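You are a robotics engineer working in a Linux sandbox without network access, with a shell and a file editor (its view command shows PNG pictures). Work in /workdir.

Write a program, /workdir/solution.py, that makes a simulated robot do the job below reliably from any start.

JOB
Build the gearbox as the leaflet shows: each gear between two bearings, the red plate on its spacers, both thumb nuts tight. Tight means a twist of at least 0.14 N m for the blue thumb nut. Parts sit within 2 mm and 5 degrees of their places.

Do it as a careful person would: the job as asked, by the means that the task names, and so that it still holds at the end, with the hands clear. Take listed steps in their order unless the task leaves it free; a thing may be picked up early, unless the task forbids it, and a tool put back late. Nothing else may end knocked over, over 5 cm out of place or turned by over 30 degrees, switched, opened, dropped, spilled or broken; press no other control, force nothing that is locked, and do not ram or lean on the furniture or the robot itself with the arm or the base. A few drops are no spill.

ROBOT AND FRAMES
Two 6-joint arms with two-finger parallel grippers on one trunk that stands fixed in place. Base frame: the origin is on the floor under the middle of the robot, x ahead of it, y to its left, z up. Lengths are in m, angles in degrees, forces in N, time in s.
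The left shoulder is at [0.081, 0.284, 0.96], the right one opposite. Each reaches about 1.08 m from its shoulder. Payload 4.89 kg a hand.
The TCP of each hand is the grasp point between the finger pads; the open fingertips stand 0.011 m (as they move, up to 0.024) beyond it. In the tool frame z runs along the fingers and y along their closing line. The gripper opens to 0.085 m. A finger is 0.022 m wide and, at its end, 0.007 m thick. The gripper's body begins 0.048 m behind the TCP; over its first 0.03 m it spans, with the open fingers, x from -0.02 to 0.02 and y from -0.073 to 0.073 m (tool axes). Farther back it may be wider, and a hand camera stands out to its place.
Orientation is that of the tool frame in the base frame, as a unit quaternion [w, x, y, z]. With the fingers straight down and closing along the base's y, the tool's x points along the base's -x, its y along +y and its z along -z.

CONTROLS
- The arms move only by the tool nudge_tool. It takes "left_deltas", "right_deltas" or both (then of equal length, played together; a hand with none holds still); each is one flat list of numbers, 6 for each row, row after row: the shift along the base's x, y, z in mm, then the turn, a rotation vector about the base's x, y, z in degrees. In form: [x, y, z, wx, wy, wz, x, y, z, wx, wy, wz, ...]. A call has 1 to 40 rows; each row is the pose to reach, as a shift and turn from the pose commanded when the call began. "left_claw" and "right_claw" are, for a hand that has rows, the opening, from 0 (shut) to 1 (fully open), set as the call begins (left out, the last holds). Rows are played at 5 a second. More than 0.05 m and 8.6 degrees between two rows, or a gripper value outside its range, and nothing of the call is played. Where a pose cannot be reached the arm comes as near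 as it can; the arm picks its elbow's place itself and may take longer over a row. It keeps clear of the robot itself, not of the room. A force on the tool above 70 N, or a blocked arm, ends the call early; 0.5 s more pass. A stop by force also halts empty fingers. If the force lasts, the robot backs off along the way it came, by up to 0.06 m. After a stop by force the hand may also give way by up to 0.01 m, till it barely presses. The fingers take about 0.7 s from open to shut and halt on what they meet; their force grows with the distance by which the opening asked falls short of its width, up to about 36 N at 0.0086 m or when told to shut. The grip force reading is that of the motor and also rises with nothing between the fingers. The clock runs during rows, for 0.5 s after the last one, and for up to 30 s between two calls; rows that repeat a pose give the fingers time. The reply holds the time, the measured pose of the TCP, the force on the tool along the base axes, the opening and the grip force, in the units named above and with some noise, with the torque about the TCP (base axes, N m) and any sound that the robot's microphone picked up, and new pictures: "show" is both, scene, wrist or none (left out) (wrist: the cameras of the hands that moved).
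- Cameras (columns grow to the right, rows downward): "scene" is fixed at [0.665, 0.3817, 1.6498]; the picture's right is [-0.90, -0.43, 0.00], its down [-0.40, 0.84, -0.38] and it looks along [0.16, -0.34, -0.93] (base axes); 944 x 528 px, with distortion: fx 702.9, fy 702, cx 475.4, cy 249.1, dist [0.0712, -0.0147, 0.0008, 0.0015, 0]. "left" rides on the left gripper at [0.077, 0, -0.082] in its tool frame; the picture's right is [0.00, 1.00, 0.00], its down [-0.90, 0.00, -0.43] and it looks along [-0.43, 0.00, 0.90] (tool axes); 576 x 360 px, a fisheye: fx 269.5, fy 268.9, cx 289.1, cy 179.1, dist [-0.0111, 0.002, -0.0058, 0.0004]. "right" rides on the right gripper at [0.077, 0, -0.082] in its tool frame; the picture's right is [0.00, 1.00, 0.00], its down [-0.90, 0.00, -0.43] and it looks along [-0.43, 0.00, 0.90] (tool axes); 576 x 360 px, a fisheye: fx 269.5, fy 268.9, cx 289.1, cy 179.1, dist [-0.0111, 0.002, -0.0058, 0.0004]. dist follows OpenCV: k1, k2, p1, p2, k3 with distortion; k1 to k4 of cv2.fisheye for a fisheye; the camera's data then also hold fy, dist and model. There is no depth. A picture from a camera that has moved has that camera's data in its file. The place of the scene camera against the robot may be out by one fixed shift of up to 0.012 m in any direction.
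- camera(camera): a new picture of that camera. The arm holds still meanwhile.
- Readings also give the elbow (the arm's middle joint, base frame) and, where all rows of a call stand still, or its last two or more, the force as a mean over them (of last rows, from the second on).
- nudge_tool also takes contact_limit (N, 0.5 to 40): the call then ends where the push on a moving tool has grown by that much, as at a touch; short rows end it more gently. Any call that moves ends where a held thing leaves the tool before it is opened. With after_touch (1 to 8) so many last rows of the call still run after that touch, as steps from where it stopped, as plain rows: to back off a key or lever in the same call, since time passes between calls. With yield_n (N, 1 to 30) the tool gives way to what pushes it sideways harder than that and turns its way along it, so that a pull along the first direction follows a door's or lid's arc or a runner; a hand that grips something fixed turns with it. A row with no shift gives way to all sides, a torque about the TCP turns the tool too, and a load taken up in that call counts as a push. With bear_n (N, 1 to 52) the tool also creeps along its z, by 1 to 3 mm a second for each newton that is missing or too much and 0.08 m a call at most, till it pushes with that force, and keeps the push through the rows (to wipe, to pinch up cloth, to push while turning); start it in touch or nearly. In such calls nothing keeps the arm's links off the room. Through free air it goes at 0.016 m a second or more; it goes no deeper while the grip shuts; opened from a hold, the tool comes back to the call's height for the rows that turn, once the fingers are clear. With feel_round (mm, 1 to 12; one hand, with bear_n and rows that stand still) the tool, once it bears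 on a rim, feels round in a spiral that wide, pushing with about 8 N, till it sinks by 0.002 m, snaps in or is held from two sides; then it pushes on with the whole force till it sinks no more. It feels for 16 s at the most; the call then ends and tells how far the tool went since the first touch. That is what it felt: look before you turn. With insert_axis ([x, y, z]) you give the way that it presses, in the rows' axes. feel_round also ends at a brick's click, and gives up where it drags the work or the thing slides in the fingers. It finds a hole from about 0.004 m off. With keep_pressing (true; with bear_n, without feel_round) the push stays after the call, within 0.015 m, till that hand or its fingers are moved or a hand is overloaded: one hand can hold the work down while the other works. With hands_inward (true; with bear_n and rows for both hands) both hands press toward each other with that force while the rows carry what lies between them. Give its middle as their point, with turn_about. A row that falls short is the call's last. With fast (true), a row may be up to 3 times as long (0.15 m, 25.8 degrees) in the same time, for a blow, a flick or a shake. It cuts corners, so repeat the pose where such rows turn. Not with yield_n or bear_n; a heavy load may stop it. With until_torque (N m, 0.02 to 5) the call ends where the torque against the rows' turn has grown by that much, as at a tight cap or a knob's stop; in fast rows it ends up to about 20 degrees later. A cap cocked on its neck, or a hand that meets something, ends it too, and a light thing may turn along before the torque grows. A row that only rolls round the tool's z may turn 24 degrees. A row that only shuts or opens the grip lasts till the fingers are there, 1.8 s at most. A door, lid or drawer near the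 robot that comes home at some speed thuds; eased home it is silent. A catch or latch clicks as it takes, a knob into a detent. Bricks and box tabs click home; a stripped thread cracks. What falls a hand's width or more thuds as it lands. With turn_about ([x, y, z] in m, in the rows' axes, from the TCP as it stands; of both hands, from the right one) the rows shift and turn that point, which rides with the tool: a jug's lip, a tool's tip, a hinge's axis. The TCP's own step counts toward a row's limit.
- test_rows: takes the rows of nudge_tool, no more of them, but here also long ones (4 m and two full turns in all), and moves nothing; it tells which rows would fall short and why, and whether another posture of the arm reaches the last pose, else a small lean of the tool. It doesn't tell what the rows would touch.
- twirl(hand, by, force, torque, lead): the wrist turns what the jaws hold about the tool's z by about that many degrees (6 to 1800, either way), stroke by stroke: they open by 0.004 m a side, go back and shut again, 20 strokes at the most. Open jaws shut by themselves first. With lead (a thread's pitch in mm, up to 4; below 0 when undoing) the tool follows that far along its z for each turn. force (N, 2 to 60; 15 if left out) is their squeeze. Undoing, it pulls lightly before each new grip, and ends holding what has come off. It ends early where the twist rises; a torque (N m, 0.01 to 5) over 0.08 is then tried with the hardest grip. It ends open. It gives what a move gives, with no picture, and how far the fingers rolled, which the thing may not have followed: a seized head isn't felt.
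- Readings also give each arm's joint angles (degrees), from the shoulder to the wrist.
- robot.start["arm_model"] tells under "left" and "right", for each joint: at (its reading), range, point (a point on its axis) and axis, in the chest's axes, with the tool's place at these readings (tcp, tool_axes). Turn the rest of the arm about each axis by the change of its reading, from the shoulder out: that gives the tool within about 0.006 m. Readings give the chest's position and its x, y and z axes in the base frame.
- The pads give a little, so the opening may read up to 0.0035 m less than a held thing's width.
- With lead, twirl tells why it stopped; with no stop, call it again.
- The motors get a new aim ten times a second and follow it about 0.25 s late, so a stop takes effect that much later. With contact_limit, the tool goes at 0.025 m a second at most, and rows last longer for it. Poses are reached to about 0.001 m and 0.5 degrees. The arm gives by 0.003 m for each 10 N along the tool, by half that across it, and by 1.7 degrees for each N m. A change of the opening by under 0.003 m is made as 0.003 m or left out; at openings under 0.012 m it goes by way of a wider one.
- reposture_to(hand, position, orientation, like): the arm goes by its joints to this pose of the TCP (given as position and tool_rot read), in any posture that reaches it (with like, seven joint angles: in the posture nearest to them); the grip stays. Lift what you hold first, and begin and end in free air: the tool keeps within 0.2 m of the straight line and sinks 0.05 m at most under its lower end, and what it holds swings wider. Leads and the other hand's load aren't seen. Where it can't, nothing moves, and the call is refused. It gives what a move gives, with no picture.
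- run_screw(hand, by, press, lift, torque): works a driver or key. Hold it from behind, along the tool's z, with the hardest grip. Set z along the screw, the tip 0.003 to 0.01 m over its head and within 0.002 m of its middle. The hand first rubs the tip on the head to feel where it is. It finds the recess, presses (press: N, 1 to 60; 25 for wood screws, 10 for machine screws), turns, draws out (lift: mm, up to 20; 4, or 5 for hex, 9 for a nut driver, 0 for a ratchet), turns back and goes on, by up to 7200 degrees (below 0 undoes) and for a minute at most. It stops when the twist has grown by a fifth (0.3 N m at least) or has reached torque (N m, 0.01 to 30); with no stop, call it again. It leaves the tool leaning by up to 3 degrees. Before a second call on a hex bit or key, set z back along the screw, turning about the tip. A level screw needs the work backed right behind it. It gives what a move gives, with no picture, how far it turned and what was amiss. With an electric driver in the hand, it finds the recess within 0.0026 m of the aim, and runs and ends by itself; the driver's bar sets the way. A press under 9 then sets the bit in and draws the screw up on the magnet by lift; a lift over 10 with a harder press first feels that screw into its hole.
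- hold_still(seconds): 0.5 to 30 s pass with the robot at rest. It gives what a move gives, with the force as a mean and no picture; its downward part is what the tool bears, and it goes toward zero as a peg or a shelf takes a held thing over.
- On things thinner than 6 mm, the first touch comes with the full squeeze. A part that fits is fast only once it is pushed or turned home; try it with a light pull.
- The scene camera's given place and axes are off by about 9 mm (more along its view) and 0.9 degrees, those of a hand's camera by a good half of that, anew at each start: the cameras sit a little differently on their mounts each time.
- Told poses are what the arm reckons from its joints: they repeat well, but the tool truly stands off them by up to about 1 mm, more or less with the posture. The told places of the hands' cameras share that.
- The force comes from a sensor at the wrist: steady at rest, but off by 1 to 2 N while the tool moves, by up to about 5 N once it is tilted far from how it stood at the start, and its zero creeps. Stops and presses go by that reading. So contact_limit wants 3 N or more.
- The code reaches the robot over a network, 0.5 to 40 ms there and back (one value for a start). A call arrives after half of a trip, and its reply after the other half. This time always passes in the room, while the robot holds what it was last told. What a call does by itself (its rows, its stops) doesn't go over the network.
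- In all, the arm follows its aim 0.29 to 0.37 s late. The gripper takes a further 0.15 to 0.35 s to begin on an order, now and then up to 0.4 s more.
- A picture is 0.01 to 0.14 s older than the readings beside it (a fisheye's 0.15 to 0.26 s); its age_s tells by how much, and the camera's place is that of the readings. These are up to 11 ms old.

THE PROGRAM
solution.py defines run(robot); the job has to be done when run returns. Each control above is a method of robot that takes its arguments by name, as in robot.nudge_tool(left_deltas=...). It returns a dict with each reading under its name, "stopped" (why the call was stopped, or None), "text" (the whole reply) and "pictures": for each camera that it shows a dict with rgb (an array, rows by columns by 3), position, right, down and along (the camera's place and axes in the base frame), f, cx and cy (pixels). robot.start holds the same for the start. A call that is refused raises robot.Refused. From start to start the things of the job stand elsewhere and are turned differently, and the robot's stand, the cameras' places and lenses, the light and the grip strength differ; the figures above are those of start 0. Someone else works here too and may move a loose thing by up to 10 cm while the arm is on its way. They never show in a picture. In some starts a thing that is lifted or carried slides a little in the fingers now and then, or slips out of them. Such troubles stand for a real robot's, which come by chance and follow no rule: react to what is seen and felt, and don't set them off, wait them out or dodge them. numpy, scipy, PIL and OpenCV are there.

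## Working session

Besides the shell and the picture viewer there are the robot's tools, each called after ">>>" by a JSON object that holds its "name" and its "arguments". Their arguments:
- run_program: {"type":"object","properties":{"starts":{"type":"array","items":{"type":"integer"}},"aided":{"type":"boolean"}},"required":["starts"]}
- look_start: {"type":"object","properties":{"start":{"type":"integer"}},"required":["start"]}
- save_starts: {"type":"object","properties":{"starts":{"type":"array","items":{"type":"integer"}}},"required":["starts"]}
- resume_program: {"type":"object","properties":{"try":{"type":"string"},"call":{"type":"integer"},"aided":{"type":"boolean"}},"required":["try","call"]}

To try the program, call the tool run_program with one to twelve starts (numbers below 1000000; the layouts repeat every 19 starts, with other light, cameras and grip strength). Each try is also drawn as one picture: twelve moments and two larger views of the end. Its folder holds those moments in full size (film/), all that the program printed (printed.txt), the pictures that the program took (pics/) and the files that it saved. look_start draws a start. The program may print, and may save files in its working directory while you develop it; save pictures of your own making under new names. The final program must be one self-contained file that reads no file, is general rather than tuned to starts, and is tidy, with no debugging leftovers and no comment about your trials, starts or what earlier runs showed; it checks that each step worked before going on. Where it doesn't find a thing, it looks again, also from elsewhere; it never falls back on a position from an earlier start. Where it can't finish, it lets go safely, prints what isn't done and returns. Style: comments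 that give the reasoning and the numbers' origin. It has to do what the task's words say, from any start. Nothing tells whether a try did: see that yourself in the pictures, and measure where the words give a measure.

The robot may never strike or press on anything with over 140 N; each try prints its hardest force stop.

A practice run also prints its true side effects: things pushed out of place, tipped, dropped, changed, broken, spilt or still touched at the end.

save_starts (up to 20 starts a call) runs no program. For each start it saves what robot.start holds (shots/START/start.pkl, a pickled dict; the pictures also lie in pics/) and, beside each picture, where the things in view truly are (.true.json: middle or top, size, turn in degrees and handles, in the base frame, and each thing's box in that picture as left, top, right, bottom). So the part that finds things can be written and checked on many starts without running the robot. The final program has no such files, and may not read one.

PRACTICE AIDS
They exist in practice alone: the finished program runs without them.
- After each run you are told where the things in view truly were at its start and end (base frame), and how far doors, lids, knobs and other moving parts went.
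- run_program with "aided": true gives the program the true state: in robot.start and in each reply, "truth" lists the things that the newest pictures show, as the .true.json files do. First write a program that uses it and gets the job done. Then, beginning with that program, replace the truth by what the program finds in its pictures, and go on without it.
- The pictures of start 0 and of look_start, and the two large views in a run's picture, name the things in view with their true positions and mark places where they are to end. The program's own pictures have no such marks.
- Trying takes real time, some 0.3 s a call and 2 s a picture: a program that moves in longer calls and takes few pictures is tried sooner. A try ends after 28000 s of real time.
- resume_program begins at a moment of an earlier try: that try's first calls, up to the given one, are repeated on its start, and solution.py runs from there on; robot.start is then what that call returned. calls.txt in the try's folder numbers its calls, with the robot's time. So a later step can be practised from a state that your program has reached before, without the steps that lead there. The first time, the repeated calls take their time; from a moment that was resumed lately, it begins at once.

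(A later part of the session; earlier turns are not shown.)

```bash
cd /workdir && cat src/50_job.py
```

```text
# ---------------------------------------------------------------- the job

# The most distinct parts are looked for first; what they cover is then left out of the pictures.
SEARCH_ORDER = (SMALL_GEAR, LARGE_BEARING, NUT, SMALL_BEARING, LARGE_GEAR, SPACER, MEDIUM_GEAR)
# Where to try again, in mm along the tool's x and y, when a part lands on a rim.  The pads centre
# it along y, so x is the more doubtful; the chamfers take up about 1 mm.
PECKS = ((0, 0), (1, 0), (-1, 0), (0, 1), (0, -1), (2, 0), (-2, 0))
TWIST = 0.2  # N m: the 0.14 asked for, and a margin for the sensor's error
PATIENCE = 8  # troubles in a row, and a quarter of those in all, before giving up


class Job:
    def __init__(self, robot):
        self.arms = [Arm(robot, "right"), Arm(robot, "left")]  # the one last used comes first
        self.board = self.base = None
        self.loose = []  # parts that lie about, as last seen
        self.doubts = []  # parts that a close look did not bear out
        self.placed, self.tightened = [], []  # steps
        self.surveys = self.troubles = 0
        self.lost = False  # a part has slipped, and may have fallen into its place

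    # ------------------------------------------------------------ what is where

    def goal(self, step):
        return Thing(step.kind, self.base.point(mm(0, step.y, step.z)), self.base.frame)

    def built(self):
        return [self.goal(step) for step in self.placed]

    def ground(self):
        """What a loose part can rest on."""
        return Terrain(self.board, [self.base, *self.built()])

    def terrain(self, but=None):
        fixtures = Thing(FIXTURES, self.board.centre, self.board.frame)
        return Terrain(self.board, [fixtures, self.base, *self.built(),
                                    *(part for part in self.loose if part is not but)])

    # ------------------------------------------------------------ getting about

    def route(self, arm, place, frame):
        """Stops to above a pose.  The other arm first makes room."""
        if arm is not self.arms[0]:
            self.park(self.arms[0])
            self.arms.reverse()
        return arm.route(self.terrain(), place, frame)

    def park(self, arm):
        """Back over the table's edge on its own side, clear of the other arm's work."""
        place = np.array([0.52, 0.35 * arm.side, 1.03])
        arm.go(*(arm.route(self.terrain(), place, DOWN) if self.base else [(place, DOWN)]))

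    def view(self, arm, target, yaws, **options):
        """A picture of target from the first of the yaws that can be reached, in a list; or none."""
        pose = arm.viewpoint(self.terrain(), target, yaws, **options)
        opening = None if arm.held else FULL_OPENING
        return [arm.look(*self.route(arm, *pose), opening=opening)] if pose else []

    def side_view(self, arm, target, yaw, **options):
        """The same from a quarter turn round, whichever way the wrist has more room."""
        pan = arm.posture(target, DOWN)[0]
        yaws = sorted((yaw - np.pi / 2, yaw + np.pi / 2), key=lambda y: abs(wrap(y - pan)))
        return self.view(arm, target, yaws, **options)

    def lift(self, arm, **options):
        arm.go(arm.lifted(arm.place, arm.frame, Terrain(self.board, []).floor), **options)

    def release(self, arm, opening):
        arm.grip(opening)
        arm.held = None
        self.lift(arm)

    # ------------------------------------------------------------ getting ready

    def prepare(self):
        """Find the board and the base plate, and calibrate both hands on that."""
        self.park(self.arms[1])
        arm = self.arms[0]
        for x, y in (0.72, -0.03), (0.70, -0.15), (0.66, 0.08):  # 0.35 m up, the camera sees it all
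            view = arm.look((np.array([x, y, 1.02]), DOWN), opening=FULL_OPENING)
            self.board, _ = find_flat(view, BOARD, np.array([0.8, 0, BOARD_TOP]), (0.15, 0.25),
                                      np.arange(-30, 31, 1.5) * DEG, 3 * MM)
            self.base, score = find_flat(view, BASE, self.board.centre + BASE_THICKNESS * UP,
                                         (0.17, 0.25), np.arange(0, 360, 4) * DEG, 2 * MM)
            try:
                if score < 0.2:
                    raise Trouble("the base plate is not in sight")
                self.base = self.calibrate(arm)
                break
            except Trouble as trouble:
                print("looking again:", trouble)
        else:
            raise Trouble("the base plate was not found")
        self.board, _ = find_flat(view, BOARD, np.r_[self.board.centre[:2], self.base.centre[2] - BASE_THICKNESS],
                                  (0.05, 0.05), yaw_of(self.board.frame) + np.arange(-3, 4) * DEG, 3 * MM)
        other = self.arms[1]
        self.persist(lambda: other.correct(self.base.centre - self.calibrate(other).centre))

    def calibrate(self, arm):
        """Calibrate the arm's camera.  Returns the base plate as that arm measures it."""
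        target, quarter = self.base.centre, arm.side * np.pi / 2
        views = (self.view(arm, target, [-quarter], slant=20 * DEG)
                 + self.view(arm, target, [0.0], tilt=24 * DEG)
                 + self.view(arm, target, [quarter], slant=20 * DEG))
        told = arm.camera_at, arm.camera_axes
        base = calibrate(arm, views, self.base, felt=False)
        # Pictures leave the height a millimetre in doubt, so the shut fingers feel for it,
        # on a bare strip beside the pockets.
        frame = tool_frame(yaw_of(base.frame) % np.pi - np.pi / 2)
        spot = min((base.point(mm(x, y, 0)) for x in (-27, 27) for y in (-45, 45)),
                   key=lambda spot: np.linalg.norm(spot - arm.shoulder)) + tip_reach(0) * UP
        arm.go(*self.route(arm, spot, frame), opening=0)
        arm.ease(spot + 8 * MM * UP, frame)
        rise = arm.feel(spot, frame)
        self.lift(arm)
        if abs(rise) > 3.5 * MM:
            raise Trouble("the base plate was not felt where it was seen")
        arm.camera_at, arm.camera_axes = told
        return calibrate(arm, views, Thing(BASE, base.centre + rise * UP, base.frame), felt=True)

    # ------------------------------------------------------------ looking

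    def survey(self):
        """Photograph the board and its surroundings, each time from another side, and list the parts."""
        yaw = (0, 50, -50)[self.surveys % 3] * DEG
        self.surveys += 1
        views = []
        for arm in list(self.arms):
            for x, y in (-130, 80), (0, 80), (120, 80), (120, 240), (0, 240), (-130, 240):
                views += self.view(arm, self.board.point(mm(x, y * arm.side, 0)), [yaw, 0.0],
                                   distance=0.22, slant=12 * DEG)
        self.recognise(views)

    def recognise(self, views):
        wanted = collections.Counter(step.kind for step in STEPS if step not in self.placed)
        self.board = Thing(BOARD, *refine(views, BOARD, self.board.centre, self.board.frame, FLAT))
        self.loose = []
        if wanted[PLATE]:
            finds = [find_flat(view, PLATE, self.board.centre + 17 * MM * UP, (0.2, 0.25),
                               np.arange(0, 360, 6) * DEG, 3 * MM)[0]
                     for view in nearest_views(views, self.board.centre)]
            plate = max(finds, key=lambda find: match(views, PLATE, find.centre, find.frame))
            self.loose.append(Thing(PLATE, *refine(views, PLATE, plate.centre, plate.frame, LEVEL)))
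        parts = [*self.built(), *self.loose]
        for kind in filter(wanted.get, SEARCH_ORDER):
            for view in views:
                view.erase(parts)
            parts = self.search(views, kind, wanted[kind])
            self.loose += parts

    def search(self, views, kind, count):
        """The likeliest parts of a kind, on the board or up to 12 cm off it, short of the leaflet."""
        ground, finds = self.ground(), []
        middles = self.board.point(MM * grid(range(-210, 181, 60), range(-390, 391, 60), [0]))
        for frames in UPRIGHT, LYING[:12]:
            for spot in itertools.islice(candidates(views, kind, frames, ground, middles), count + 2):
                part, quality = locate(nearest_views(views, spot), kind, spot, ground)
                doubt = 0.25 * sum(map(part.is_like, self.doubts)) + 0.1 * (tilt_of(part.frame) > 60 * DEG)
                finds.append((part, quality - doubt))
            best = {}
            for part, quality in sorted(finds, key=lambda find: -find[1]):
                if quality > 0.4 and len(best) < count and not any(map(part.is_like, best)):
                    best[part] = quality
            if sum(quality > 0.75 for quality in best.values()) == count:
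                break
        return list(best)

    def inspect(self, arm, part, yaw):
        """Measure a part from two sides, last from where it will be gripped."""
        views = self.side_view(arm, part.centre, yaw) + self.view(arm, part.centre, [yaw, 0.0])
        if not views:
            raise Trouble(f"the {part.kind.name} can't be looked at")
        if part.kind is PLATE:
            yaws = yaw_of(part.frame) + (np.arange(-6, 7, 2)[:, None] + [0, 180]).ravel() * DEG
            seen, _ = find_flat(views[-1], PLATE, part.centre, (0.02, 0.02), yaws, MM)
            seen = Thing(PLATE, *refine(views, PLATE, seen.centre, seen.frame, FREE))
            if tilt_of(seen.frame) < 2 * DEG:
                seen.frame = turn(yaw_of(seen.frame) * UP)
        else:
            ground = self.ground()
            seen, _ = locate(views, part.kind, part.centre, ground)
            # What it rests on tells its height better than the pictures do.
            rest = ground.height(seen.centre) + part.kind.rest_height(seen.frame[:, 2])
            if abs(seen.centre[2] - rest) < 1.5 * MM:
                seen.centre[2] = rest
        if seen.quality(views) < 0.6 or seen.quality(views[-1:]) < 0.3:
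            self.doubts.append(part)
            raise Trouble(f"the {part.kind.name} is not where it was seen")
        return seen

    def track_base(self, arm, view):
        """The base plate lies loose, so it is measured anew before each part goes on: in this
        view, or else in one from higher up, where it is also searched for farther off."""
        covered = any(step.kind is PLATE for step in self.placed)
        marks, whole = (PLATE, PLATE) if covered else (BASE_MARKS, BASE)
        rise = covered * PLATE_TOP * MM * UP
        cover = [part for part in self.built() if part.kind is NUT or not covered]

        def fit(view, centre, frame):
            view = view.without(cover + ([arm.in_hand()] if arm.held else []))
            seen = Thing(marks, *refine([view], marks, centre, frame, FLAT))
            return seen if seen.quality([view]) > 0.5 else None

        was = self.base.centre + rise, self.base.frame
        seen = fit(view, *was)
        for view in [] if seen else self.view(arm, was[0], [0.0], distance=0.24, slant=12 * DEG):
            yaws = yaw_of(self.base.frame) + np.arange(-40, 41, 2) * DEG
            rough, _ = find_flat(view, whole, was[0], (0.11, 0.11), yaws, 1.5 * MM)
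            seen = fit(view, *was) or fit(view, rough.centre, rough.frame)
        if not seen:
            raise Trouble("the base plate is not seen")
        self.base = Thing(BASE, seen.centre - rise, seen.frame)

    def is_home(self, step):
        """Whether a part is in its place.  A second view is taken before saying no."""
        if step.kind in (SPACER, NUT):  # hard to see on a post, but plain to feel
            arm, stance = self.upright_stance(step)
            self.reach_for(arm, stance)
            there = arm.grips(step.kind)
            self.release(arm, stance.opening)
            return there
        arm = self.arms[0]
        yaw, views = yaw_and_swing(arm.frame)[0], []
        for second in False, True:
            target = self.goal(step).centre
            more = self.side_view(arm, target, yaw) if second else self.view(arm, target, [yaw, 0.0])
            if more and step in self.placed:
                self.track_base(arm, more[0])
            goal, views = self.goal(step), views + more
            seen = Thing(step.kind, *refine(views, step.kind, goal.centre, goal.frame,
                                            FREE[:3] if len(views) > 1 else SLIDING))
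            if seen.quality(views) > 0.5 and np.linalg.norm(seen.centre - goal.centre) < 1.5 * MM:
                return True
        return False

    # ------------------------------------------------------------ handling

    def plan(self, step, part):
        """Straight to its place if one grip can do that.  Else to a free spot for a new grip:
        upright or, failing that, lying."""
        terrain = self.terrain(but=part)
        plan = best_plan(self.arms, terrain, step, part, [self.goal(step)], True)
        for frames in () if part.kind is PLATE else (UPRIGHT, LYING[::6]):
            plan = plan or best_plan(self.arms, terrain, step, part,
                                     self.rests(part.kind, frames, terrain), False)
        return plan

    def rests(self, kind, frames, terrain):
        """Where a part can be put aside.  The red plate goes back on its rails."""
        if kind is PLATE:
            return [Thing(PLATE, self.board.point(mm(-85, 0, 17)), self.base.frame)]
        return [Thing(kind, spot + kind.rest_height(frame[:, 2]) * UP, frame)
                for spot in free_spots(self.arms, terrain, self.board) for frame in frames]

    def choose(self, step):
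        """A part for this step and a plan for it, after a survey if none is known.  One that has
        fallen on the base plate comes first, as it is in the way; then the handiest."""
        if not any(part.kind is step.kind for part in self.loose):
            self.survey()
        parts = [part for part in self.loose if part.kind is step.kind]
        plans = [(plan, part) for part in parts for plan in [self.plan(step, part)] if plan]
        if not plans:
            self.doubts += parts
            raise Trouble(f"no {step.kind.name} was found that can be gripped")
        return min(plans, key=lambda pair: (
            np.any(np.abs((pair[1].centre - self.base.centre) @ self.base.frame)[:2] > mm(40, 95)),
            not pair[0].final, pair[0].cost))

    def upright_stance(self, step):
        """An arm and a pose to grip a part on a post, with the hand as upright as it can be."""
        terrain = Terrain(self.board, [self.base, *(self.goal(s) for s in self.placed if s is not step)])
        for lean in (0,) if step.kind is NUT else (0, -15, -30):
            hold = hold_for(step.kind, lean * DEG, *step.grips[0])
            arm, stance = min(((arm, best_stance(arm, terrain, hold, self.goal(step), mm(10)))
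                               for arm in self.arms), key=lambda pair: pair[1].cost + 0.5 * (pair[0] is not self.arms[0]))
            if stance is not NOWHERE:
                return arm, stance
        raise Trouble(f"the {step.kind.name}'s place is out of reach")

    def reach_for(self, arm, stance):
        """Come straight down to the pose and shut the fingers there."""
        arm.go(*self.route(arm, stance.place, stance.frame), opening=stance.opening)
        arm.ease(stance.place, stance.frame)
        arm.go((stance.place, stance.frame), opening=0, settle=2)

    def pick(self, plan, part):
        arm, stance = plan.arm, plan.pick
        self.reach_for(arm, stance)
        if not arm.grips(part.kind):
            self.release(arm, stance.opening)
            raise Trouble(f"the fingers did not close on the {part.kind.name}")
        arm.held = plan.hold
        self.loose.remove(part)
        arm.ease(stance.place + 15 * MM * UP, stance.frame)  # gently off a stand or peg

    def check_hold(self, arm, view):
        """Make sure that the part is still as it was gripped.  Pictures of a well held part are
        off by up to 1.3 mm and 8 degrees."""
        kind, expected = arm.held.kind, arm.in_hand()
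        if not arm.grips(kind):
            raise Trouble(f"the {kind.name} slipped out of the fingers")
        seen = locate_held(view, expected)
        if seen.quality([view]) > 0.45 and (np.linalg.norm(seen.centre - expected.centre) > 2 * MM
                                            or np.linalg.norm(turn_between(seen.frame, expected.frame)) > 11 * DEG):
            arm.held = Thing(kind, (seen.centre - arm.place) @ arm.frame, arm.frame.T @ seen.frame)
            raise Trouble(f"the {kind.name} slid in the fingers")

    def fit(self, plan, step):
        """Take the held part to its place and let it down until it is felt to be home."""
        arm, put = plan.arm, plan.put
        view = arm.look(*self.route(arm, put.place, put.frame))
        self.check_hold(arm, view)
        if step.kind is not PLATE:  # which hides the base plate
            self.track_base(arm, view)
        frame = self.base.frame @ plan.goal.frame.T @ put.frame
        home = self.goal(step).centre - frame @ arm.held.centre
        if np.linalg.norm((home - arm.place)[:2]) > 4 * MM:
            arm.go(*self.route(arm, home, frame))
        for x, y in PECKS:
            place = home + (x * np.cross(frame[:, 1], UP) + y * frame[:, 1]) * MM
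            arm.ease(place + (step.engage + 4) * MM * UP, frame)
            short = arm.feel(place, frame)
            if short < -4 * MM or not arm.grips(step.kind):
                break
            if short < max(step.slack * MM, put.early + 1.2 * MM):
                return self.release(arm, put.opening)
        raise Trouble(f"the {step.kind.name} did not go in")

    def set_down(self, arm, put, rest):
        arm.go(*self.route(arm, put.place, put.frame))
        arm.feel(put.place, put.frame)
        self.loose.append(rest)
        self.release(arm, put.opening)

    def put_aside(self, arm):
        """Stand the held part on a free spot; or, if that can't be done, lay it down as it hangs."""
        terrain = self.terrain()
        put, rest = min(((best_stance(arm, terrain, arm.held, rest, mm(7), mm(0, 2, 5, 12)), rest)
                         for rest in self.rests(arm.held.kind, UPRIGHT, terrain)), key=lambda pair: pair[0].cost)
        if put is NOWHERE:
            put = Stance(0, rest.centre - arm.frame @ arm.held.centre, arm.frame, arm.opening + 7 * MM, 0)
        self.set_down(arm, put, rest)

    def recover(self):
        """Empty the hand and raise it."""
        arm = self.arms[0]
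        if arm.held:
            arm.grip(0)
            if arm.grips(arm.held.kind):
                self.lift(arm, step=5 * MM)
                return self.put_aside(arm)
            self.lost = True
        self.release(arm, arm.opening + 7 * MM)

    def persist(self, action):
        """Do something; after trouble start it again, trusting nothing that was seen before."""
        for attempt in range(PATIENCE):
            try:
                if attempt:
                    self.recover()
                    self.loose = []
                return action()
            except Trouble as trouble:
                print("trouble:", trouble)
                self.troubles += 1
                if self.troubles > 4 * PATIENCE:
                    break
        raise Trouble("it failed too often")

    # ------------------------------------------------------------ the steps

    def place(self, step):
        """Fetch a part and fit it, with new grips on the way if need be."""
        lost, self.lost = self.lost, False
        if lost and self.is_home(step):
            return self.placed.append(step)
        for _ in range(4):
            plan, part = self.choose(step)
            if step.kind is PLATE:
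                for view in self.view(plan.arm, self.base.centre, [yaw_and_swing(plan.put.frame)[0]]):
                    self.track_base(plan.arm, view)
            seen = self.inspect(plan.arm, part, yaw_and_swing(plan.pick.frame)[0])
            self.loose[self.loose.index(part)] = seen
            plan = self.plan(step, seen)
            if not plan:
                raise Trouble(f"the {step.kind.name} can't be gripped as it lies")
            self.pick(plan, seen)
            if plan.final:
                break
            self.set_down(plan.arm, plan.put, plan.goal)
        else:
            raise Trouble(f"no grip takes the {step.kind.name} to its place")
        self.fit(plan, step)
        self.placed.append(step)
        if step.kind is not NUT and not self.is_home(step):  # a nut is felt for when it is tightened
            self.placed.remove(step)
            raise Trouble(f"the {step.kind.name} is not in its place")

    def tighten(self, step):
        """Screw a nut down with the hand upright over it, and feel that it has reached the plate."""
        arm, stance = self.upright_stance(step)
        offset, tight = stance.place - self.goal(step).centre, False
        for _ in range(5):
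            self.track_base(arm, arm.look(*self.route(arm, stance.place, stance.frame), opening=0))
            # The shut fingers feel for its top.  It starts 6 mm higher than it ends.
            top = self.goal(step).centre + (NUT.half + tip_reach(0) - 6 * MM) * UP
            arm.go(*self.route(arm, top, stance.frame))
            left = arm.feel(top, stance.frame)
            self.lift(arm)
            if tight and left < 1.5 * MM:
                return self.tightened.append(step)
            self.reach_for(arm, stance._replace(place=self.goal(step).centre + offset + (left - 6 * MM) * UP))
            if not arm.grips(NUT):
                self.placed.remove(step)
                raise Trouble("the thumb nut is not on its post")
            if tight:  # it jammed on its way down: back it off by a turn
                arm.twirl(by=-360, force=15, lead=-1)
            tight = "torque" in (arm.twirl(by=1800, force=15, torque=TWIST, lead=1) or "")  # 1 mm a turn
            self.lift(arm)
        raise Trouble("the thumb nut did not screw down")

    def undone(self):
        """What is left to do, in order: a method and its step."""
        return ([(self.place, step) for step in STEPS if step not in self.placed]
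                + [(self.tighten, step) for step in STEPS if step.kind is NUT and step not in self.tightened])

    def advance(self):
        method, step = self.undone()[0]
        method(step)


def run(robot):
    job = Job(robot)
    try:
        job.prepare()
        while job.undone():
            job.persist(job.advance)
    except Trouble as trouble:
        print("giving up:", trouble)
    try:
        if job.undone() and job.base:
            job.recover()
        job.park(job.arms[0])
    except Trouble as trouble:
        print("the hand could not be taken clear:", trouble)
    undone = [f"{method.__name__} {step.kind.name}" for method, step in job.undone()]
    print("not done: " + ", ".join(undone) if undone else "the gearbox is built")
```

```bash
cd /workdir && cat src/00_head.py src/10_view.py
```

```text
"""Build the gearbox in the leaflet's order: lower bearings, gears, upper bearings,
spacers, red plate, thumb nuts.

Each hand first calibrates its own camera on the base plate.  Every part is then found
by fitting its outline to close-up pictures, gripped in a way that a reach and clearance
model allows, checked in the hand, and let down until it is felt to be home.
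Lengths are in metres and angles in radians unless a name says otherwise.
"""
import collections
import copy
import functools
import itertools

import cv2
import numpy as np
from scipy.optimize import least_squares
from scipy.spatial.transform import Rotation

MM = 0.001
DEG = np.pi / 180
UP = np.array([0.0, 0.0, 1.0])


class Trouble(Exception):
    """A step did not work out; the text says how."""


# ---------------------------------------------------------------- geometry

DOWN = np.diag([-1.0, 1.0, -1.0])  # fingers straight down, camera towards the robot


def mm(*values):
    return MM * np.array(values, float)


def grid(*axes):
    """All combinations of the values on the axes, one to a row."""
    return np.array(list(itertools.product(*axes)), float)


def unit(v):
    return v / np.maximum(np.linalg.norm(v, axis=-1, keepdims=True), 1e-12)


def turn(vector):
    """Rotation matrix of a rotation vector (or a stack of them)."""
    return Rotation.from_rotvec(vector).as_matrix()


def turn_between(a, b):
    """Rotation vector that takes orientation a to orientation b."""
    return Rotation.from_matrix(b @ a.T).as_rotvec()


def heading(angle):
    return np.stack([np.cos(angle), np.sin(angle), np.zeros_like(angle)], -1)


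def wrap(angle):
    return (angle + np.pi) % (2 * np.pi) - np.pi


def swing_to(axis):
    """Rotation vector of the shortest turn from the vertical to this axis."""
    return unit(np.cross(UP, axis)) * np.arccos(np.clip(axis[2], -1, 1))


def carried(points, place, frame):
    """Points given in the tool frame, in the base frame, for one pose or a stack of them."""
    return place[..., None, :] + points @ np.swapaxes(frame, -1, -2)


def tilt_of(frame):
    """Angle between a part's axis and the vertical, whichever end is up."""
    return np.arccos(min(1.0, abs(frame[2, 2])))


def yaw_of(frame):
    return np.arctan2(frame[1, 0], frame[0, 0])


def tool_frame(yaw, swing=(0.0, 0.0, 0.0)):
    return turn(swing) @ turn(UP * yaw) @ DOWN


def yaw_and_swing(frame):
    swing = swing_to(-frame[:, 2])
    return yaw_of(turn(-swing) @ frame @ DOWN), swing


# ---------------------------------------------------------------- the gripper's shape

FULL_OPENING = 0.085


def tip_reach(opening):
    """How far the fingertips stand beyond the TCP: they swing on a linkage (touched on a table)."""
    return np.interp(opening, [0.0, 0.012, 0.025, 0.038, 0.051, 0.064, 0.085],
                     [0.0238, 0.0245, 0.024, 0.0229, 0.0208, 0.018, 0.0111])


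def finger_blocks(opening):
    """Convex pieces of both fingers in the tool frame, by their eight corners."""
    gap, tip = opening / 2 / MM, tip_reach(opening) / MM
    # Each between two cross-sections (half width, inner y, outer y, z in mm):
    # the thin end, the pad behind it, the linkage.
    pieces = [((11, gap, gap + 7, tip), (11, gap, gap + 7, tip - 6)),
              ((11, gap, gap + 14, tip - 7), (11, gap, gap + 14, tip - 38)),
              ((19, gap + 1, gap + 24, tip - 39), (19, 8, 58 + gap / 3, -58))]
    return MM * np.array([[(sx * half, side * y, z) for half, inner, outer, z in piece
                           for sx in (-1, 1) for y in (inner, outer)]
                          for piece in pieces for side in (-1, 1)])


def spread(corners, step):
    """Points all through a block given by eight corners, at most step apart."""
    points = corners.reshape(2, 2, 2, 3)
    for _ in range(3):
        count = int(np.linalg.norm(points[1] - points[0], axis=-1).max() / step) + 2
        points = np.moveaxis(np.linspace(points[0], points[1], count), 0, 2)
    return points.reshape(-1, 3)


def box(xs, ys, zs):
    return MM * grid(xs, ys, zs)


# Behind the fingers, in the tool frame: knuckles, body and wrist, camera, cable plug.
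HAND = np.vstack([spread(block, 0.016) for block in (
    box((-20, 20), (-73, 73), (-78, -48)), box((-40, 40), (-40, 40), (-200, -78)),
    box((60, 105), (-22, 22), (-125, -72)), box((-62, -30), (-18, 18), (-140, -90)))])


# ---------------------------------------------------------------- pictures

# Cues that an edge can show in.  The first four have a sign: brighter, warmer (orange against
# blue), redder or busier (as gear teeth are) on the outside.  ANY is an edge of either sign.
LIGHT, WARM, RED, BUSY, ANY = range(5)


def sample(image, pixels):
    """Bilinear values at an array of pixels; zero outside the image."""
    flat = np.float32(pixels).reshape(-1, 2)
    rows = np.zeros((len(flat) // 1024 + 1, 1024, 2), np.float32)  # remap wants a picture's shape
    rows.reshape(-1, 2)[:len(flat)] = flat
    values = cv2.remap(image, rows, None, cv2.INTER_LINEAR).reshape(-1, *image.shape[2:])
    return values[:len(flat)].reshape(pixels.shape[:-1] + image.shape[2:])


def blur(image, sigma):
    return cv2.GaussianBlur(image, (0, 0), sigma)


def cue_images(rgb):
    """The signed cues, as ratios, which a shadow does not change."""
    red, green, blue = cv2.split(np.float32(rgb))
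    grey = (red + green + blue) / 3
    light, level = np.log(grey + 12), blur(grey, 6) + 12
    slope = np.hypot(*np.gradient(blur(light, 0.7)))
    busy = np.log(1 + blur(slope, 1.3) / (np.median(slope) + 0.003))
    return light, (red - blue) / level, (red - green) / level, busy


def edge_fields(rgb, clear):
    """For each cue, the gradient over the strongest one nearby, so that faint edges count like
    strong ones.  For ANY the angle is doubled, which drops the sign."""
    fields = []
    for image in cue_images(rgb):
        dy, dx = np.gradient(blur(image, 0.7))
        size = np.hypot(dx, dy)
        grain = 2.5 * np.median(size[clear > 0]) + 0.004  # most of a picture is plain
        fields.append((dx + 1j * dy) * clear / (blur(cv2.dilate(size, np.ones((3, 3))), 1) + grain))
    fields.append(fields[LIGHT] ** 2 / (np.abs(fields[LIGHT]) + 0.05))
    return [np.float32(np.dstack([f.real, f.imag])) for f in fields]


class View:
    """One picture of a hand camera.  Its pose follows from the tool's pose and the arm's mount."""

    def __init__(self, picture, arm):
        self.rgb, self.lens, self.arm = picture["rgb"], picture, arm
        self.tool, self.frame = arm.place, arm.frame
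        # The pixels that show the scene: inside the lens's circle and off the fingers.
        self.clear = np.zeros(self.rgb.shape[:2], np.uint8)
        cv2.circle(self.clear, (int(picture["cx"]), int(picture["cy"])), int(1.04 * picture["f"]), 1, -1)
        self.clear[[0, 1, -2, -1]] = 0
        self.clear *= self.uncovered(self.tool + finger_blocks(arm.opening) @ self.frame.T)
        fields = np.vstack(edge_fields(self.rgb, self.clear))
        self.sharp, self.soft = np.int16(1000 * fields), np.int16(1000 * blur(fields, 1.3))

    @property
    def eye(self):
        return self.tool + self.frame @ self.arm.camera_at

    def project(self, points):
        """Pixels of points in the base frame, by OpenCV's fisheye model."""
        seen = (points - self.eye) @ (self.frame @ self.arm.camera_axes)
        off_axis = np.hypot(seen[..., 0], seen[..., 1]) + 1e-12
        angle = np.minimum(np.arctan2(off_axis, seen[..., 2]), 1.5)
        bent = angle * np.polyval(np.r_[self.lens["dist"][::-1], 1.0], angle * angle) / off_axis
        return np.stack([seen[..., 0] * bent * self.lens["f"] + self.lens["cx"],
                         seen[..., 1] * bent * self.lens["fy"] + self.lens["cy"]], -1)

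    def uncovered(self, blocks):
        """The pixels that these convex blocks leave free."""
        free = np.ones(self.rgb.shape[:2], np.uint8)
        for block in blocks:
            corners = cv2.convexHull(np.int32(np.round(self.project(block))))
            cv2.fillConvexPoly(free, corners, 0)
            cv2.polylines(free, [corners], True, 0, 4)
        return free

    def without(self, things):
        """The same view, in which what these things cover counts neither for nor against a fit."""
        view = copy.copy(self)
        view.clear = self.clear * self.uncovered(block for thing in things for block in thing.blocks())
        return view

    def erase(self, things):
        """Wipe out these things' edges, so that nothing else is made of them."""
        free = np.tile(self.uncovered(block for thing in things for block in thing.blocks()), (ANY + 1, 1))
        self.sharp[free == 0] = self.soft[free == 0] = 0

    def shows(self, points):
        return sample(self.clear, self.project(points)) > 0


# ---------------------------------------------------------------- fitting outlines

# An outline is an array with a row for each sample: point, tangent, outward, cue, weight.
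POINT, TANGENT, OUTWARD, CUE, WEIGHT = slice(0, 3), slice(3, 6), slice(6, 9), 9, 10


def outline(points, tangents, outward, cue, weight=1.0):
    rows = np.empty((len(points), 11))
    rows[:, POINT], rows[:, TANGENT], rows[:, OUTWARD] = points, tangents, outward
    rows[:, CUE], rows[:, WEIGHT] = cue, weight
    return rows


def circle(centre, radius, cue, weight=1.0):
    count = max(14, int(2.5 * radius / MM))
    out = heading(np.arange(count) * 2 * np.pi / count)
    return outline(centre + radius * out, np.cross(UP, out), out, cue, weight)


def rectangle(half, corner, cue, weight=1.0, step=0.004):
    """The straight sides of a rectangle with rounded corners."""
    sides = []
    for across, along in (0, 1), (1, 0):
        spots = np.linspace(-1, 1, int(2 * half[along] / step)) * (half[along] - corner)
        for out in np.eye(3)[across], -np.eye(3)[across]:
            points = half[across] * out + np.outer(spots, np.eye(3)[along])
            sides.append(outline(points, np.eye(3)[along], out, cue, weight))
    return np.vstack(sides)


class Probe:
    """A thing's outline as it would appear in one view."""

    def __init__(self, view, kind, centre, frame):
        self.view, self.centre = view, centre
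        rows = kind.edges((view.eye - centre) @ frame)
        self.points = centre + rows[:, POINT] @ frame.T
        # Across the edge as the camera sees it, pointing outward.
        across = unit(np.cross(rows[:, TANGENT] @ frame.T, self.points - view.eye))
        across *= np.where(np.sum(across * (rows[:, OUTWARD] @ frame.T), 1) < 0, -1, 1)[:, None]
        self.pixels = view.project(self.points)
        step = (view.project(self.points + 1e-4 * across) - self.pixels) / 1e-4
        self.normal, self.pull = unit(step), across * np.linalg.norm(step, axis=1, keepdims=True)
        angle = np.arctan2(step[:, 1], step[:, 0]) * np.where(rows[:, CUE] == ANY, 2, 1)
        weights = rows[:, WEIGHT] * sample(view.clear, self.pixels)
        self.expected = np.float32(heading(angle)[:, :2] * weights[:, None] / 1000)
        self.layer = np.float32(rows[:, CUE] * len(view.clear))
        self.seen = np.abs(weights).sum()

    def agreement(self, shifts, soft=False):
        """How well each sample meets an edge of its sort, for stacks of pixel shifts."""
        pixels = np.float32(self.pixels) + np.float32(shifts)
        pixels[..., 1] = np.clip(pixels[..., 1], 0, len(self.view.clear) - 1) + self.layer
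        found = sample(self.view.soft if soft else self.view.sharp, pixels)
        return found[..., 0] * self.expected[:, 0] + found[..., 1] * self.expected[:, 1]

    def equations(self, window):
        """Normal equations for the shift and turn that bring the samples onto nearby edges."""
        offsets = np.linspace(-2.5, 2.5, 15) * window
        votes = np.maximum(self.agreement(offsets[:, None, None] * self.normal), 0) ** 3
        votes *= np.exp(-0.5 * (offsets[:, None] / window) ** 2)
        slopes = np.c_[self.pull, np.cross(self.points - self.centre, self.pull)]
        weights = np.sqrt(votes.sum(0)) + 1e-9
        return (slopes.T * weights) @ slopes, slopes.T @ (offsets @ votes / weights)


def match(views, kind, centre, frame):
    """Mean agreement of the outline with the views: about 0.6 for a good fit, 0 for none."""
    probes = [Probe(view, kind, centre, frame) for view in views]
    return sum(p.agreement(np.zeros(2)).sum() for p in probes) / (sum(p.seen for p in probes) + 5)


def refine(views, kind, centre, frame, freedoms, windows=(2.0, 2.0, 1.5, 1.5, 1.0, 1.0, 1.0)):
    """Draw an outline onto the edges.  freedoms: the shifts and turns allowed, as rows of six."""
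    for window in windows:
        # Damping keeps still what the pictures can't tell: 6 mm or 30 degrees weigh as a pixel.
        matrix, vector = np.diag([3e4] * 3 + [3.0] * 3), np.zeros(6)
        for view in views:
            more, further = Probe(view, kind, centre, frame).equations(window)
            matrix, vector = matrix + more, vector + further
        step = np.linalg.solve(freedoms @ matrix @ freedoms.T, freedoms @ vector) @ freedoms
        centre, frame = centre + step[:3], turn(step[3:]) @ frame
    return centre, frame


FREE = np.eye(6)
SLIDING = FREE[[0, 1]]
LEVEL = FREE[[0, 1, 2, 5]]
FLAT = FREE[[0, 1, 5]]


def search_flat(view, kind, around, half, yaws, pitch):
    """Best place and frame of a flat outline at around's height, by correlation in plan view."""
    rows = kind.edges(UP)
    rim = int(np.linalg.norm(rows[:, :2], axis=1).max() / pitch) + 2
    xs, ys = (pitch * np.arange(-int(h / pitch) - rim, int(h / pitch) + rim + 1) for h in half)
    plan = around + np.stack(np.meshgrid(xs, ys, [0.0]), -1)[:, :, 0]
    pixels = view.project(plan)
    fields = edge_fields(sample(view.rgb, pixels), sample(view.clear, pixels))
    planes = np.array([blur(field, 1.2) for field in fields]).transpose(0, 3, 1, 2).copy()
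    cues, best = rows[:, CUE].astype(int), (-np.inf,)
    for yaw in yaws:
        frame = turn(yaw * UP)
        cells = rim + np.int32(np.round(rows[:, POINT] @ frame.T / pitch))
        outward = rows[:, OUTWARD] @ frame.T
        angles = np.arctan2(outward[:, 1], outward[:, 0]) * np.where(cues == ANY, 2, 1)
        total = np.zeros((len(ys) - 2 * rim, len(xs) - 2 * rim), np.float32)
        for (x, y, _), cue, expected in zip(cells, cues, heading(angles) * rows[:, WEIGHT, None]):
            for plane, factor in zip(planes[cue], np.float32(expected)):
                total += factor * plane[y:y + total.shape[0], x:x + total.shape[1]]
        y, x = np.unravel_index(total.argmax(), total.shape)
        if total[y, x] > best[0]:
            best = total[y, x], plan[y + rim, x + rim], frame
    return best[1:]


def find_flat(view, kind, around, half, yaws, pitch, rises=(0,), freedoms=FLAT):
    """A flat thing anywhere within half of around, tried at several heights, and its match."""
    poses = [refine([view], kind, *search_flat(view, kind, around + rise * UP, half, yaws, pitch),
                    freedoms, (3, 3, 2, 2, 1.5, 1)) for rise in rises]
    scores = [match([view], kind, *pose) for pose in poses]
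    return Thing(kind, *poses[np.argmax(scores)]), max(scores)
```

```bash
cd /workdir && cat src/20_kit.py
```

```text
# ---------------------------------------------------------------- the kit (sizes measured on its parts)

def column(x, y, radius, bottom, top):
    """Corners of an upright prism around a circle (mm)."""
    ring = radius * heading(np.arange(16) * np.pi / 8) + [x, y, 0]
    return MM * np.vstack([ring + bottom * UP, ring + top * UP])


class Flat:
    """A plate-like thing.  Its frame lies in the middle of its top face, y along its length."""

    def __init__(self, name, edges, blocks=(), radius=None, usual=None):
        self.name, self.rows, self.blocks = name, np.vstack(edges), blocks
        self.radius, self.usual = radius, usual  # as for Round

    def edges(self, eye):
        return self.rows


class Round:
    """A turned part.  Its frame lies in the middle of its body, z along its axis.  Sizes in mm.

    body: radius and half height of the cylinder that is gripped.
    stub: radius, bottom and top of a shaft or collar.
    rims: silhouettes of cylinders as they show in a cue: radius, bottom, top, cue, weight.
    rings: circles on the upper end: radius, height, cue, weight.
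    under: those on the lower end, if the part has a right way up.
    usual: what match() gives for a clear sight of it.
    """

    def __init__(self, name, body, rims, rings, usual, stub=None, under=None):
        self.name, self.usual, self.either_way = name, usual, under is None
        self.radius, self.half = mm(*body)
        cylinders = [(body[0], -body[1], body[1])] + [stub] * bool(stub)
        self.cylinders = MM * np.array(cylinders)
        self.blocks = [column(0, 0, *cylinder) for cylinder in cylinders]
        self.rims = [(mm(r, bottom, top), circle(np.zeros(3), r * MM, cue, weight))
                     for r, bottom, top, cue, weight in rims]
        self.ends = [[circle(h * MM * UP, r * MM, cue, weight) for r, h, cue, weight in end]
                     for end in (rings, under or [(r, -h, *rest) for r, h, *rest in rings])]

    def edges(self, eye):
        aside, bearing = np.hypot(*eye[:2]), np.arctan2(eye[1], eye[0])
        slant = np.arctan2(aside, abs(eye[2]))
        rows = list(self.ends[int(eye[2] < 0)]) if slant < 70 * DEG else []
        for (radius, bottom, top), ring in self.rims:
            # A face's edge is silhouette where just one of face and wall is seen.
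            rim = [ring[(ring[:, OUTWARD] @ eye > radius) != (face * (eye[2] - z) > 0)] + z * np.eye(11)[2]
                   for face, z in ((1, top), (-1, bottom))]
            count = int((top - bottom) * np.sin(slant) / (2.5 * MM))
            if aside > radius and count:
                heights = bottom + (np.arange(count) + 0.5) / count * (top - bottom)
                rim += [outline(radius * out + np.outer(heights, UP), UP, out, *ring[0, CUE:])
                        for out in heading(bearing + np.arccos(radius / aside) * np.array([-1, 1]))]
            rim = np.vstack(rim)
            if radius < self.radius - 2 * MM:  # a collar or shaft shows only beside the body
                level = (eye[2] - np.sign(top) * self.half) / (eye[2] - rim[:, 2:3] + 1e-9)
                rim = rim[np.linalg.norm((eye + level * (rim[:, POINT] - eye))[:, :2], axis=1) > self.radius]
            rows.append(rim)
        return np.vstack(rows)

    def rest_height(self, axis=UP):
        """Height of its frame over a level surface that the part touches."""
        return (self.cylinders[:, :1] * np.hypot(axis[0], axis[1]) - self.cylinders[:, 1:] * axis[2]).max()


class Thing:
    def __init__(self, kind, centre, frame):
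        self.kind, self.centre, self.frame = kind, centre, frame

    def point(self, local):
        return self.centre + local @ self.frame.T

    def blocks(self):
        return [self.point(block) for block in self.kind.blocks]

    def quality(self, views):
        """How well the views bear it out: 1 is usual, and an outline put anywhere gets up to a half."""
        return match(views, self.kind, self.centre, self.frame) / self.kind.usual

    def is_like(self, other):
        return self.kind is other.kind and np.linalg.norm(self.centre - other.centre) < self.kind.radius


def shaft_ends(radius):
    return [(radius, 9, 16, ANY, 1), (radius, -16, -9, ANY, 1)]


SMALL_BEARING = Round("small bearing", (11, 4), [(11, -4, 4, ANY, 0.3)],
                      [(8.9, 4, WARM, 1), (5.8, 4, WARM, -1)], 0.72)
LARGE_BEARING = Round("large bearing", (14, 4), [(14, -4, 4, ANY, 0.3)],
                      [(11.9, 4, WARM, -1), (7.8, 4, WARM, 1)], 0.75)
SMALL_GEAR = Round("small gear", (13.5, 6), [(14.2, -6, 6, WARM, -1), *shaft_ends(3.6)],
                   [(1.8, 16, LIGHT, 1), (6.1, 7.5, WARM, 1)], 0.74, stub=(4, -16, 16))
MEDIUM_GEAR = Round("medium gear", (18.5, 6), [(20.8, -6, 6, BUSY, -1), *shaft_ends(3.6)],
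                    [(1.8, 16, LIGHT, 1.5), (4, 16, LIGHT, -1), (7.3, 9, BUSY, -1), (17.5, 6, BUSY, 1)],
                    0.48, stub=(4, -16, 16))
# The large gear is dark, but a lamp's sheen can make it brighter than the board.
LARGE_GEAR = Round("large gear", (26.5, 6), [(27.4, -6, 6, LIGHT, 0.5), (27.4, -6, 6, ANY, 0.5), *shaft_ends(5.6)],
                   [(2.9, 16, LIGHT, 1), (5.9, 16, LIGHT, -1)], 0.63, stub=(6, -16, 16))
SPACER = Round("spacer", (7, 14), [(6.7, -14, 14, LIGHT, 1)], [(3.1, 14, LIGHT, 0.7)], 0.74)
NUT = Round("thumb nut", (11, 5), [(10.9, -5, 5, LIGHT, 0.6), (10.6, -5, 5, WARM, 0.6), (6.2, -9, -5, WARM, 1.5)],
            [(3, 5, LIGHT, 1)], 0.75, stub=(6.2, -9, 5), under=[(3, -9, ANY, 1), (6.2, -9, ANY, 0.4)])

SHAFTS = {"large": -32.5, "medium": 12.9, "small": 45.75}  # mm along the base plate
POSTS, POST_HEIGHT = (-76, 76), 49
POCKETS = [(y, 14 if size == "large" else 11) for size, y in SHAFTS.items()]  # place, radius

BOARD_TOP, BOARD_THICKNESS = 0.748, 8 * MM  # the height is a first guess; a touch measures it
BOARD = Flat("board", [rectangle(mm(150, 280), 5 * MM, WARM, step=0.012)],
             [box((-150, 150), (-280, 280), (-8, 0))])
# Built into the board: rails under the red plate, stands for the gears, pegs for the spacers.
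FIXTURES = Flat("fixtures", [BOARD.rows],
                [box((-115, -55), (y - 4, y + 4), (0, 8)) for y in (-62, 62)]
                + [column(85, y, r, 0, 10) for y, r in ((-170, 10), (155, 8), (225, 8))]
                + [column(-75, y, 2.5, 0, 14) for y in (-160, -220)])

BASE_THICKNESS = 8 * MM
SCREW_SPOTS = MM * grid((-24, 24), (-66, 66), [0.5])
SCREW = Flat("screw", [circle(np.zeros(3), 2.6 * MM, LIGHT)])
SCREWS = [circle(spot, 2.6 * MM, LIGHT) for spot in SCREW_SPOTS]
BASE = Flat("base plate",
            [rectangle(mm(33, 88), 12 * MM, ANY), *SCREWS,
             *[circle(mm(0, y, 3), (r + 3) * MM, ANY) for y, r in POCKETS]],
            [box((-33, 33), (-88, 88), (-8, 0)), *[column(0, y, r + 4, 0, 4) for y, r in POCKETS],
             *[column(0, y, 3.5, 0, POST_HEIGHT) for y in POSTS]])

# For aiming: only the screws and the long sides, which look the same from either end.
BASE_MARKS = Flat("base plate", [*SCREWS, BASE.rows[np.abs(BASE.rows[:, 0]) == 33 * MM][::3]], usual=0.6)

PLATE_TOP = 37  # over the base plate, when it lies on the spacers
PLATE = Flat("red plate",
             [rectangle(mm(22, 88), 12 * MM, RED, -1),
              *[circle(mm(0, y, 0), (r - 2.3) * MM, RED) for y, r in POCKETS],
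              *[circle(mm(0, y, 0), 3.6 * MM, RED) for y in POSTS]],
             [box((-22, 22), (-88, 88), (-9, 0))], radius=22 * MM, usual=0.7)


# ---------------------------------------------------------------- what stands where

class Terrain:
    """A height map, one cell a millimetre, of the table and the things given."""

    ORIGIN, CELLS = np.array([0.35, -0.8]), (950, 1600)

    def __init__(self, board, things):
        # Hands travel above this height, 8 mm over a nut that sits loose on its post.
        self.floor = board.centre[2] + BASE_THICKNESS + (POST_HEIGHT + 16) * MM
        self.heights = np.full(self.CELLS, board.centre[2] - BOARD_THICKNESS, np.float32)
        # Keep out behind the board, where the leaflet leans back at up to 70 degrees, and
        # half a metre to either side, where a wall or other things may stand.
        blocks = [board.point(box((178 + h / 2.75, 900), (-900, 900), [h + 12])) for h in range(0, 300, 10)]
        blocks += [board.point(box((-200, 900), (500 * side, 900 * side), [300])) for side in (-1, 1)]
        blocks += [block for thing in (board, *things) for block in thing.blocks()]
        for block in sorted(blocks, key=lambda b: b[:, 2].max()):
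            cells = np.int32(np.round((block[:, :2] - self.ORIGIN) / MM))[:, ::-1].copy()
            cv2.fillConvexPoly(self.heights, cv2.convexHull(cells), float(block[:, 2].max()))
        self.grown = {0: self.heights}

    def height(self, points, margin=0):
        """The highest top within margin (whole mm) of each point."""
        if margin not in self.grown:
            disc = cv2.getStructuringElement(cv2.MORPH_ELLIPSE, (2 * margin + 1,) * 2)
            self.grown[margin] = cv2.dilate(self.heights, disc)
        cells = np.int32((points[..., :2] - self.ORIGIN) / MM + 0.5).clip(0, np.array(self.CELLS) - 1)
        return self.grown[margin][cells[..., 0], cells[..., 1]]

    def gap(self, points, margin):
        """Least height of the points over the map, taken over the last but one axis."""
        return (points[..., 2] - self.height(points, margin)).min(-1)


# ---------------------------------------------------------------- finding parts

def leaning(tilt, count):
    """Frames whose axes lean by tilt degrees, towards so many sides."""
    return list(turn(tilt * DEG * heading(np.arange(count) * 2 * np.pi / count)))


# How a loose part may lie, in steps of about 15 degrees.
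UPRIGHT, UPSIDE_DOWN, LYING = leaning(0, 1), leaning(180, 1), leaning(90, 24)
PROPPED = [frame for tilt, count in ((15, 6), (30, 12), (45, 17), (60, 20), (75, 23))
           for frame in leaning(tilt, count)]


def nearest_views(views, point, count=4):
    return sorted((view for view in views if view.shows(point)),
                  key=lambda view: np.linalg.norm(view.eye - point))[:count]


def scan(views, kind, centre, frame, shifts):
    """A coarse match() for many shifts of one pose."""
    total, seen = np.zeros(len(shifts)), 5.0
    for view in views:
        probe = Probe(view, kind, centre, frame)
        moved = view.project(centre + shifts) - view.project(centre)
        total += probe.agreement(moved[:, None], soft=True).sum(1)
        seen += probe.seen
    return total / seen


def locate(views, kind, near, ground):
    """The round part that best explains the views within about 12 mm of near, and how well.
    A less likely way to lie has to fit clearly better than a likelier one."""
    shifts = MM * grid(range(-12, 13, 2), range(-12, 13, 2), (-8, -4, 0, 4, 8))
    floor = np.r_[near[:2], ground.height(near)]

    def best(frames, freedoms):
        tries = []
        for frame in frames:
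            centre = floor + kind.rest_height(frame[:, 2]) * UP
            scores = scan(views, kind, centre, frame, shifts)
            tries.append((scores.max(), centre + shifts[scores.argmax()], frame))
        tries.sort(key=lambda t: -t[0])
        parts = [Thing(kind, *refine(views, kind, centre, frame, freedoms)) for _, centre, frame in tries[:4]]
        return max(((part, part.quality(views)) for part in parts), key=lambda pair: pair[1])

    part, quality = best(UPRIGHT, FREE[:3])
    if not kind.either_way:
        others = [(UPSIDE_DOWN, FREE[:3]), (LYING, LEVEL), (PROPPED + [f @ DOWN for f in PROPPED], FREE)]
    else:
        others = [(LYING[:12], LEVEL), (UPRIGHT + PROPPED, FREE)] if quality < 0.9 else [(UPRIGHT, FREE)]
    for frames, freedoms in others:
        other, better = best(frames, freedoms)
        if better > quality + 0.08:
            part, quality = other, better
    return part, quality


def candidates(views, kind, frames, ground, middles):
    """Places within 3 cm of the middles that look most like the part in one of the frames, best first."""
    tile = MM * grid(np.arange(-28.75, 30, 2.5), np.arange(-28.75, 30, 2.5), [0])
    spots, scores = [], []
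    for middle in middles:
        points, near = middle + tile, nearest_views(views, middle)
        points[:, 2] = ground.height(points) + kind.rest_height(frames[0][:, 2])
        spots.append(points)
        scores.append(np.max([scan(near, kind, middle, frame, points - middle) for frame in frames], 0))
    spots, scores = np.vstack(spots), np.concatenate(scores)
    while scores.max() > 0:
        spot = spots[scores.argmax()]
        yield spot
        scores[np.linalg.norm((spots - spot)[:, :2], axis=1) < kind.radius + 6 * MM] = 0


def locate_held(view, part):
    """The part in the fingers, given how it was gripped.  Between the pads it can only slide in
    their plane and swing about the closing line; a slide along the line of sight does not show."""
    closing = view.frame[:, 1]
    across = unit(np.cross(closing, part.centre - view.eye))
    freedoms = np.array([[*across, 0, 0, 0], [0, 0, 0, *closing]])
    shifts = np.outer(np.arange(-12, 12.5, 0.5) * MM, across)
    tries = []
    for swing in np.arange(-45, 46, 5) * DEG:
        frame = turn(swing * closing) @ part.frame
        scores = scan([view], part.kind, part.centre, frame, shifts)
        tries.append((scores.max(), part.centre + shifts[scores.argmax()], frame))
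    tries.sort(key=lambda t: -t[0])
    first, *others = [Thing(part.kind, *refine([view], part.kind, centre, frame, freedoms))
                      for _, centre, frame in [(0, part.centre, part.frame), *tries[:3]]]
    best = max(others, key=lambda thing: thing.quality([view]))
    return best if best.quality([view]) > first.quality([view]) + 0.15 else first
```

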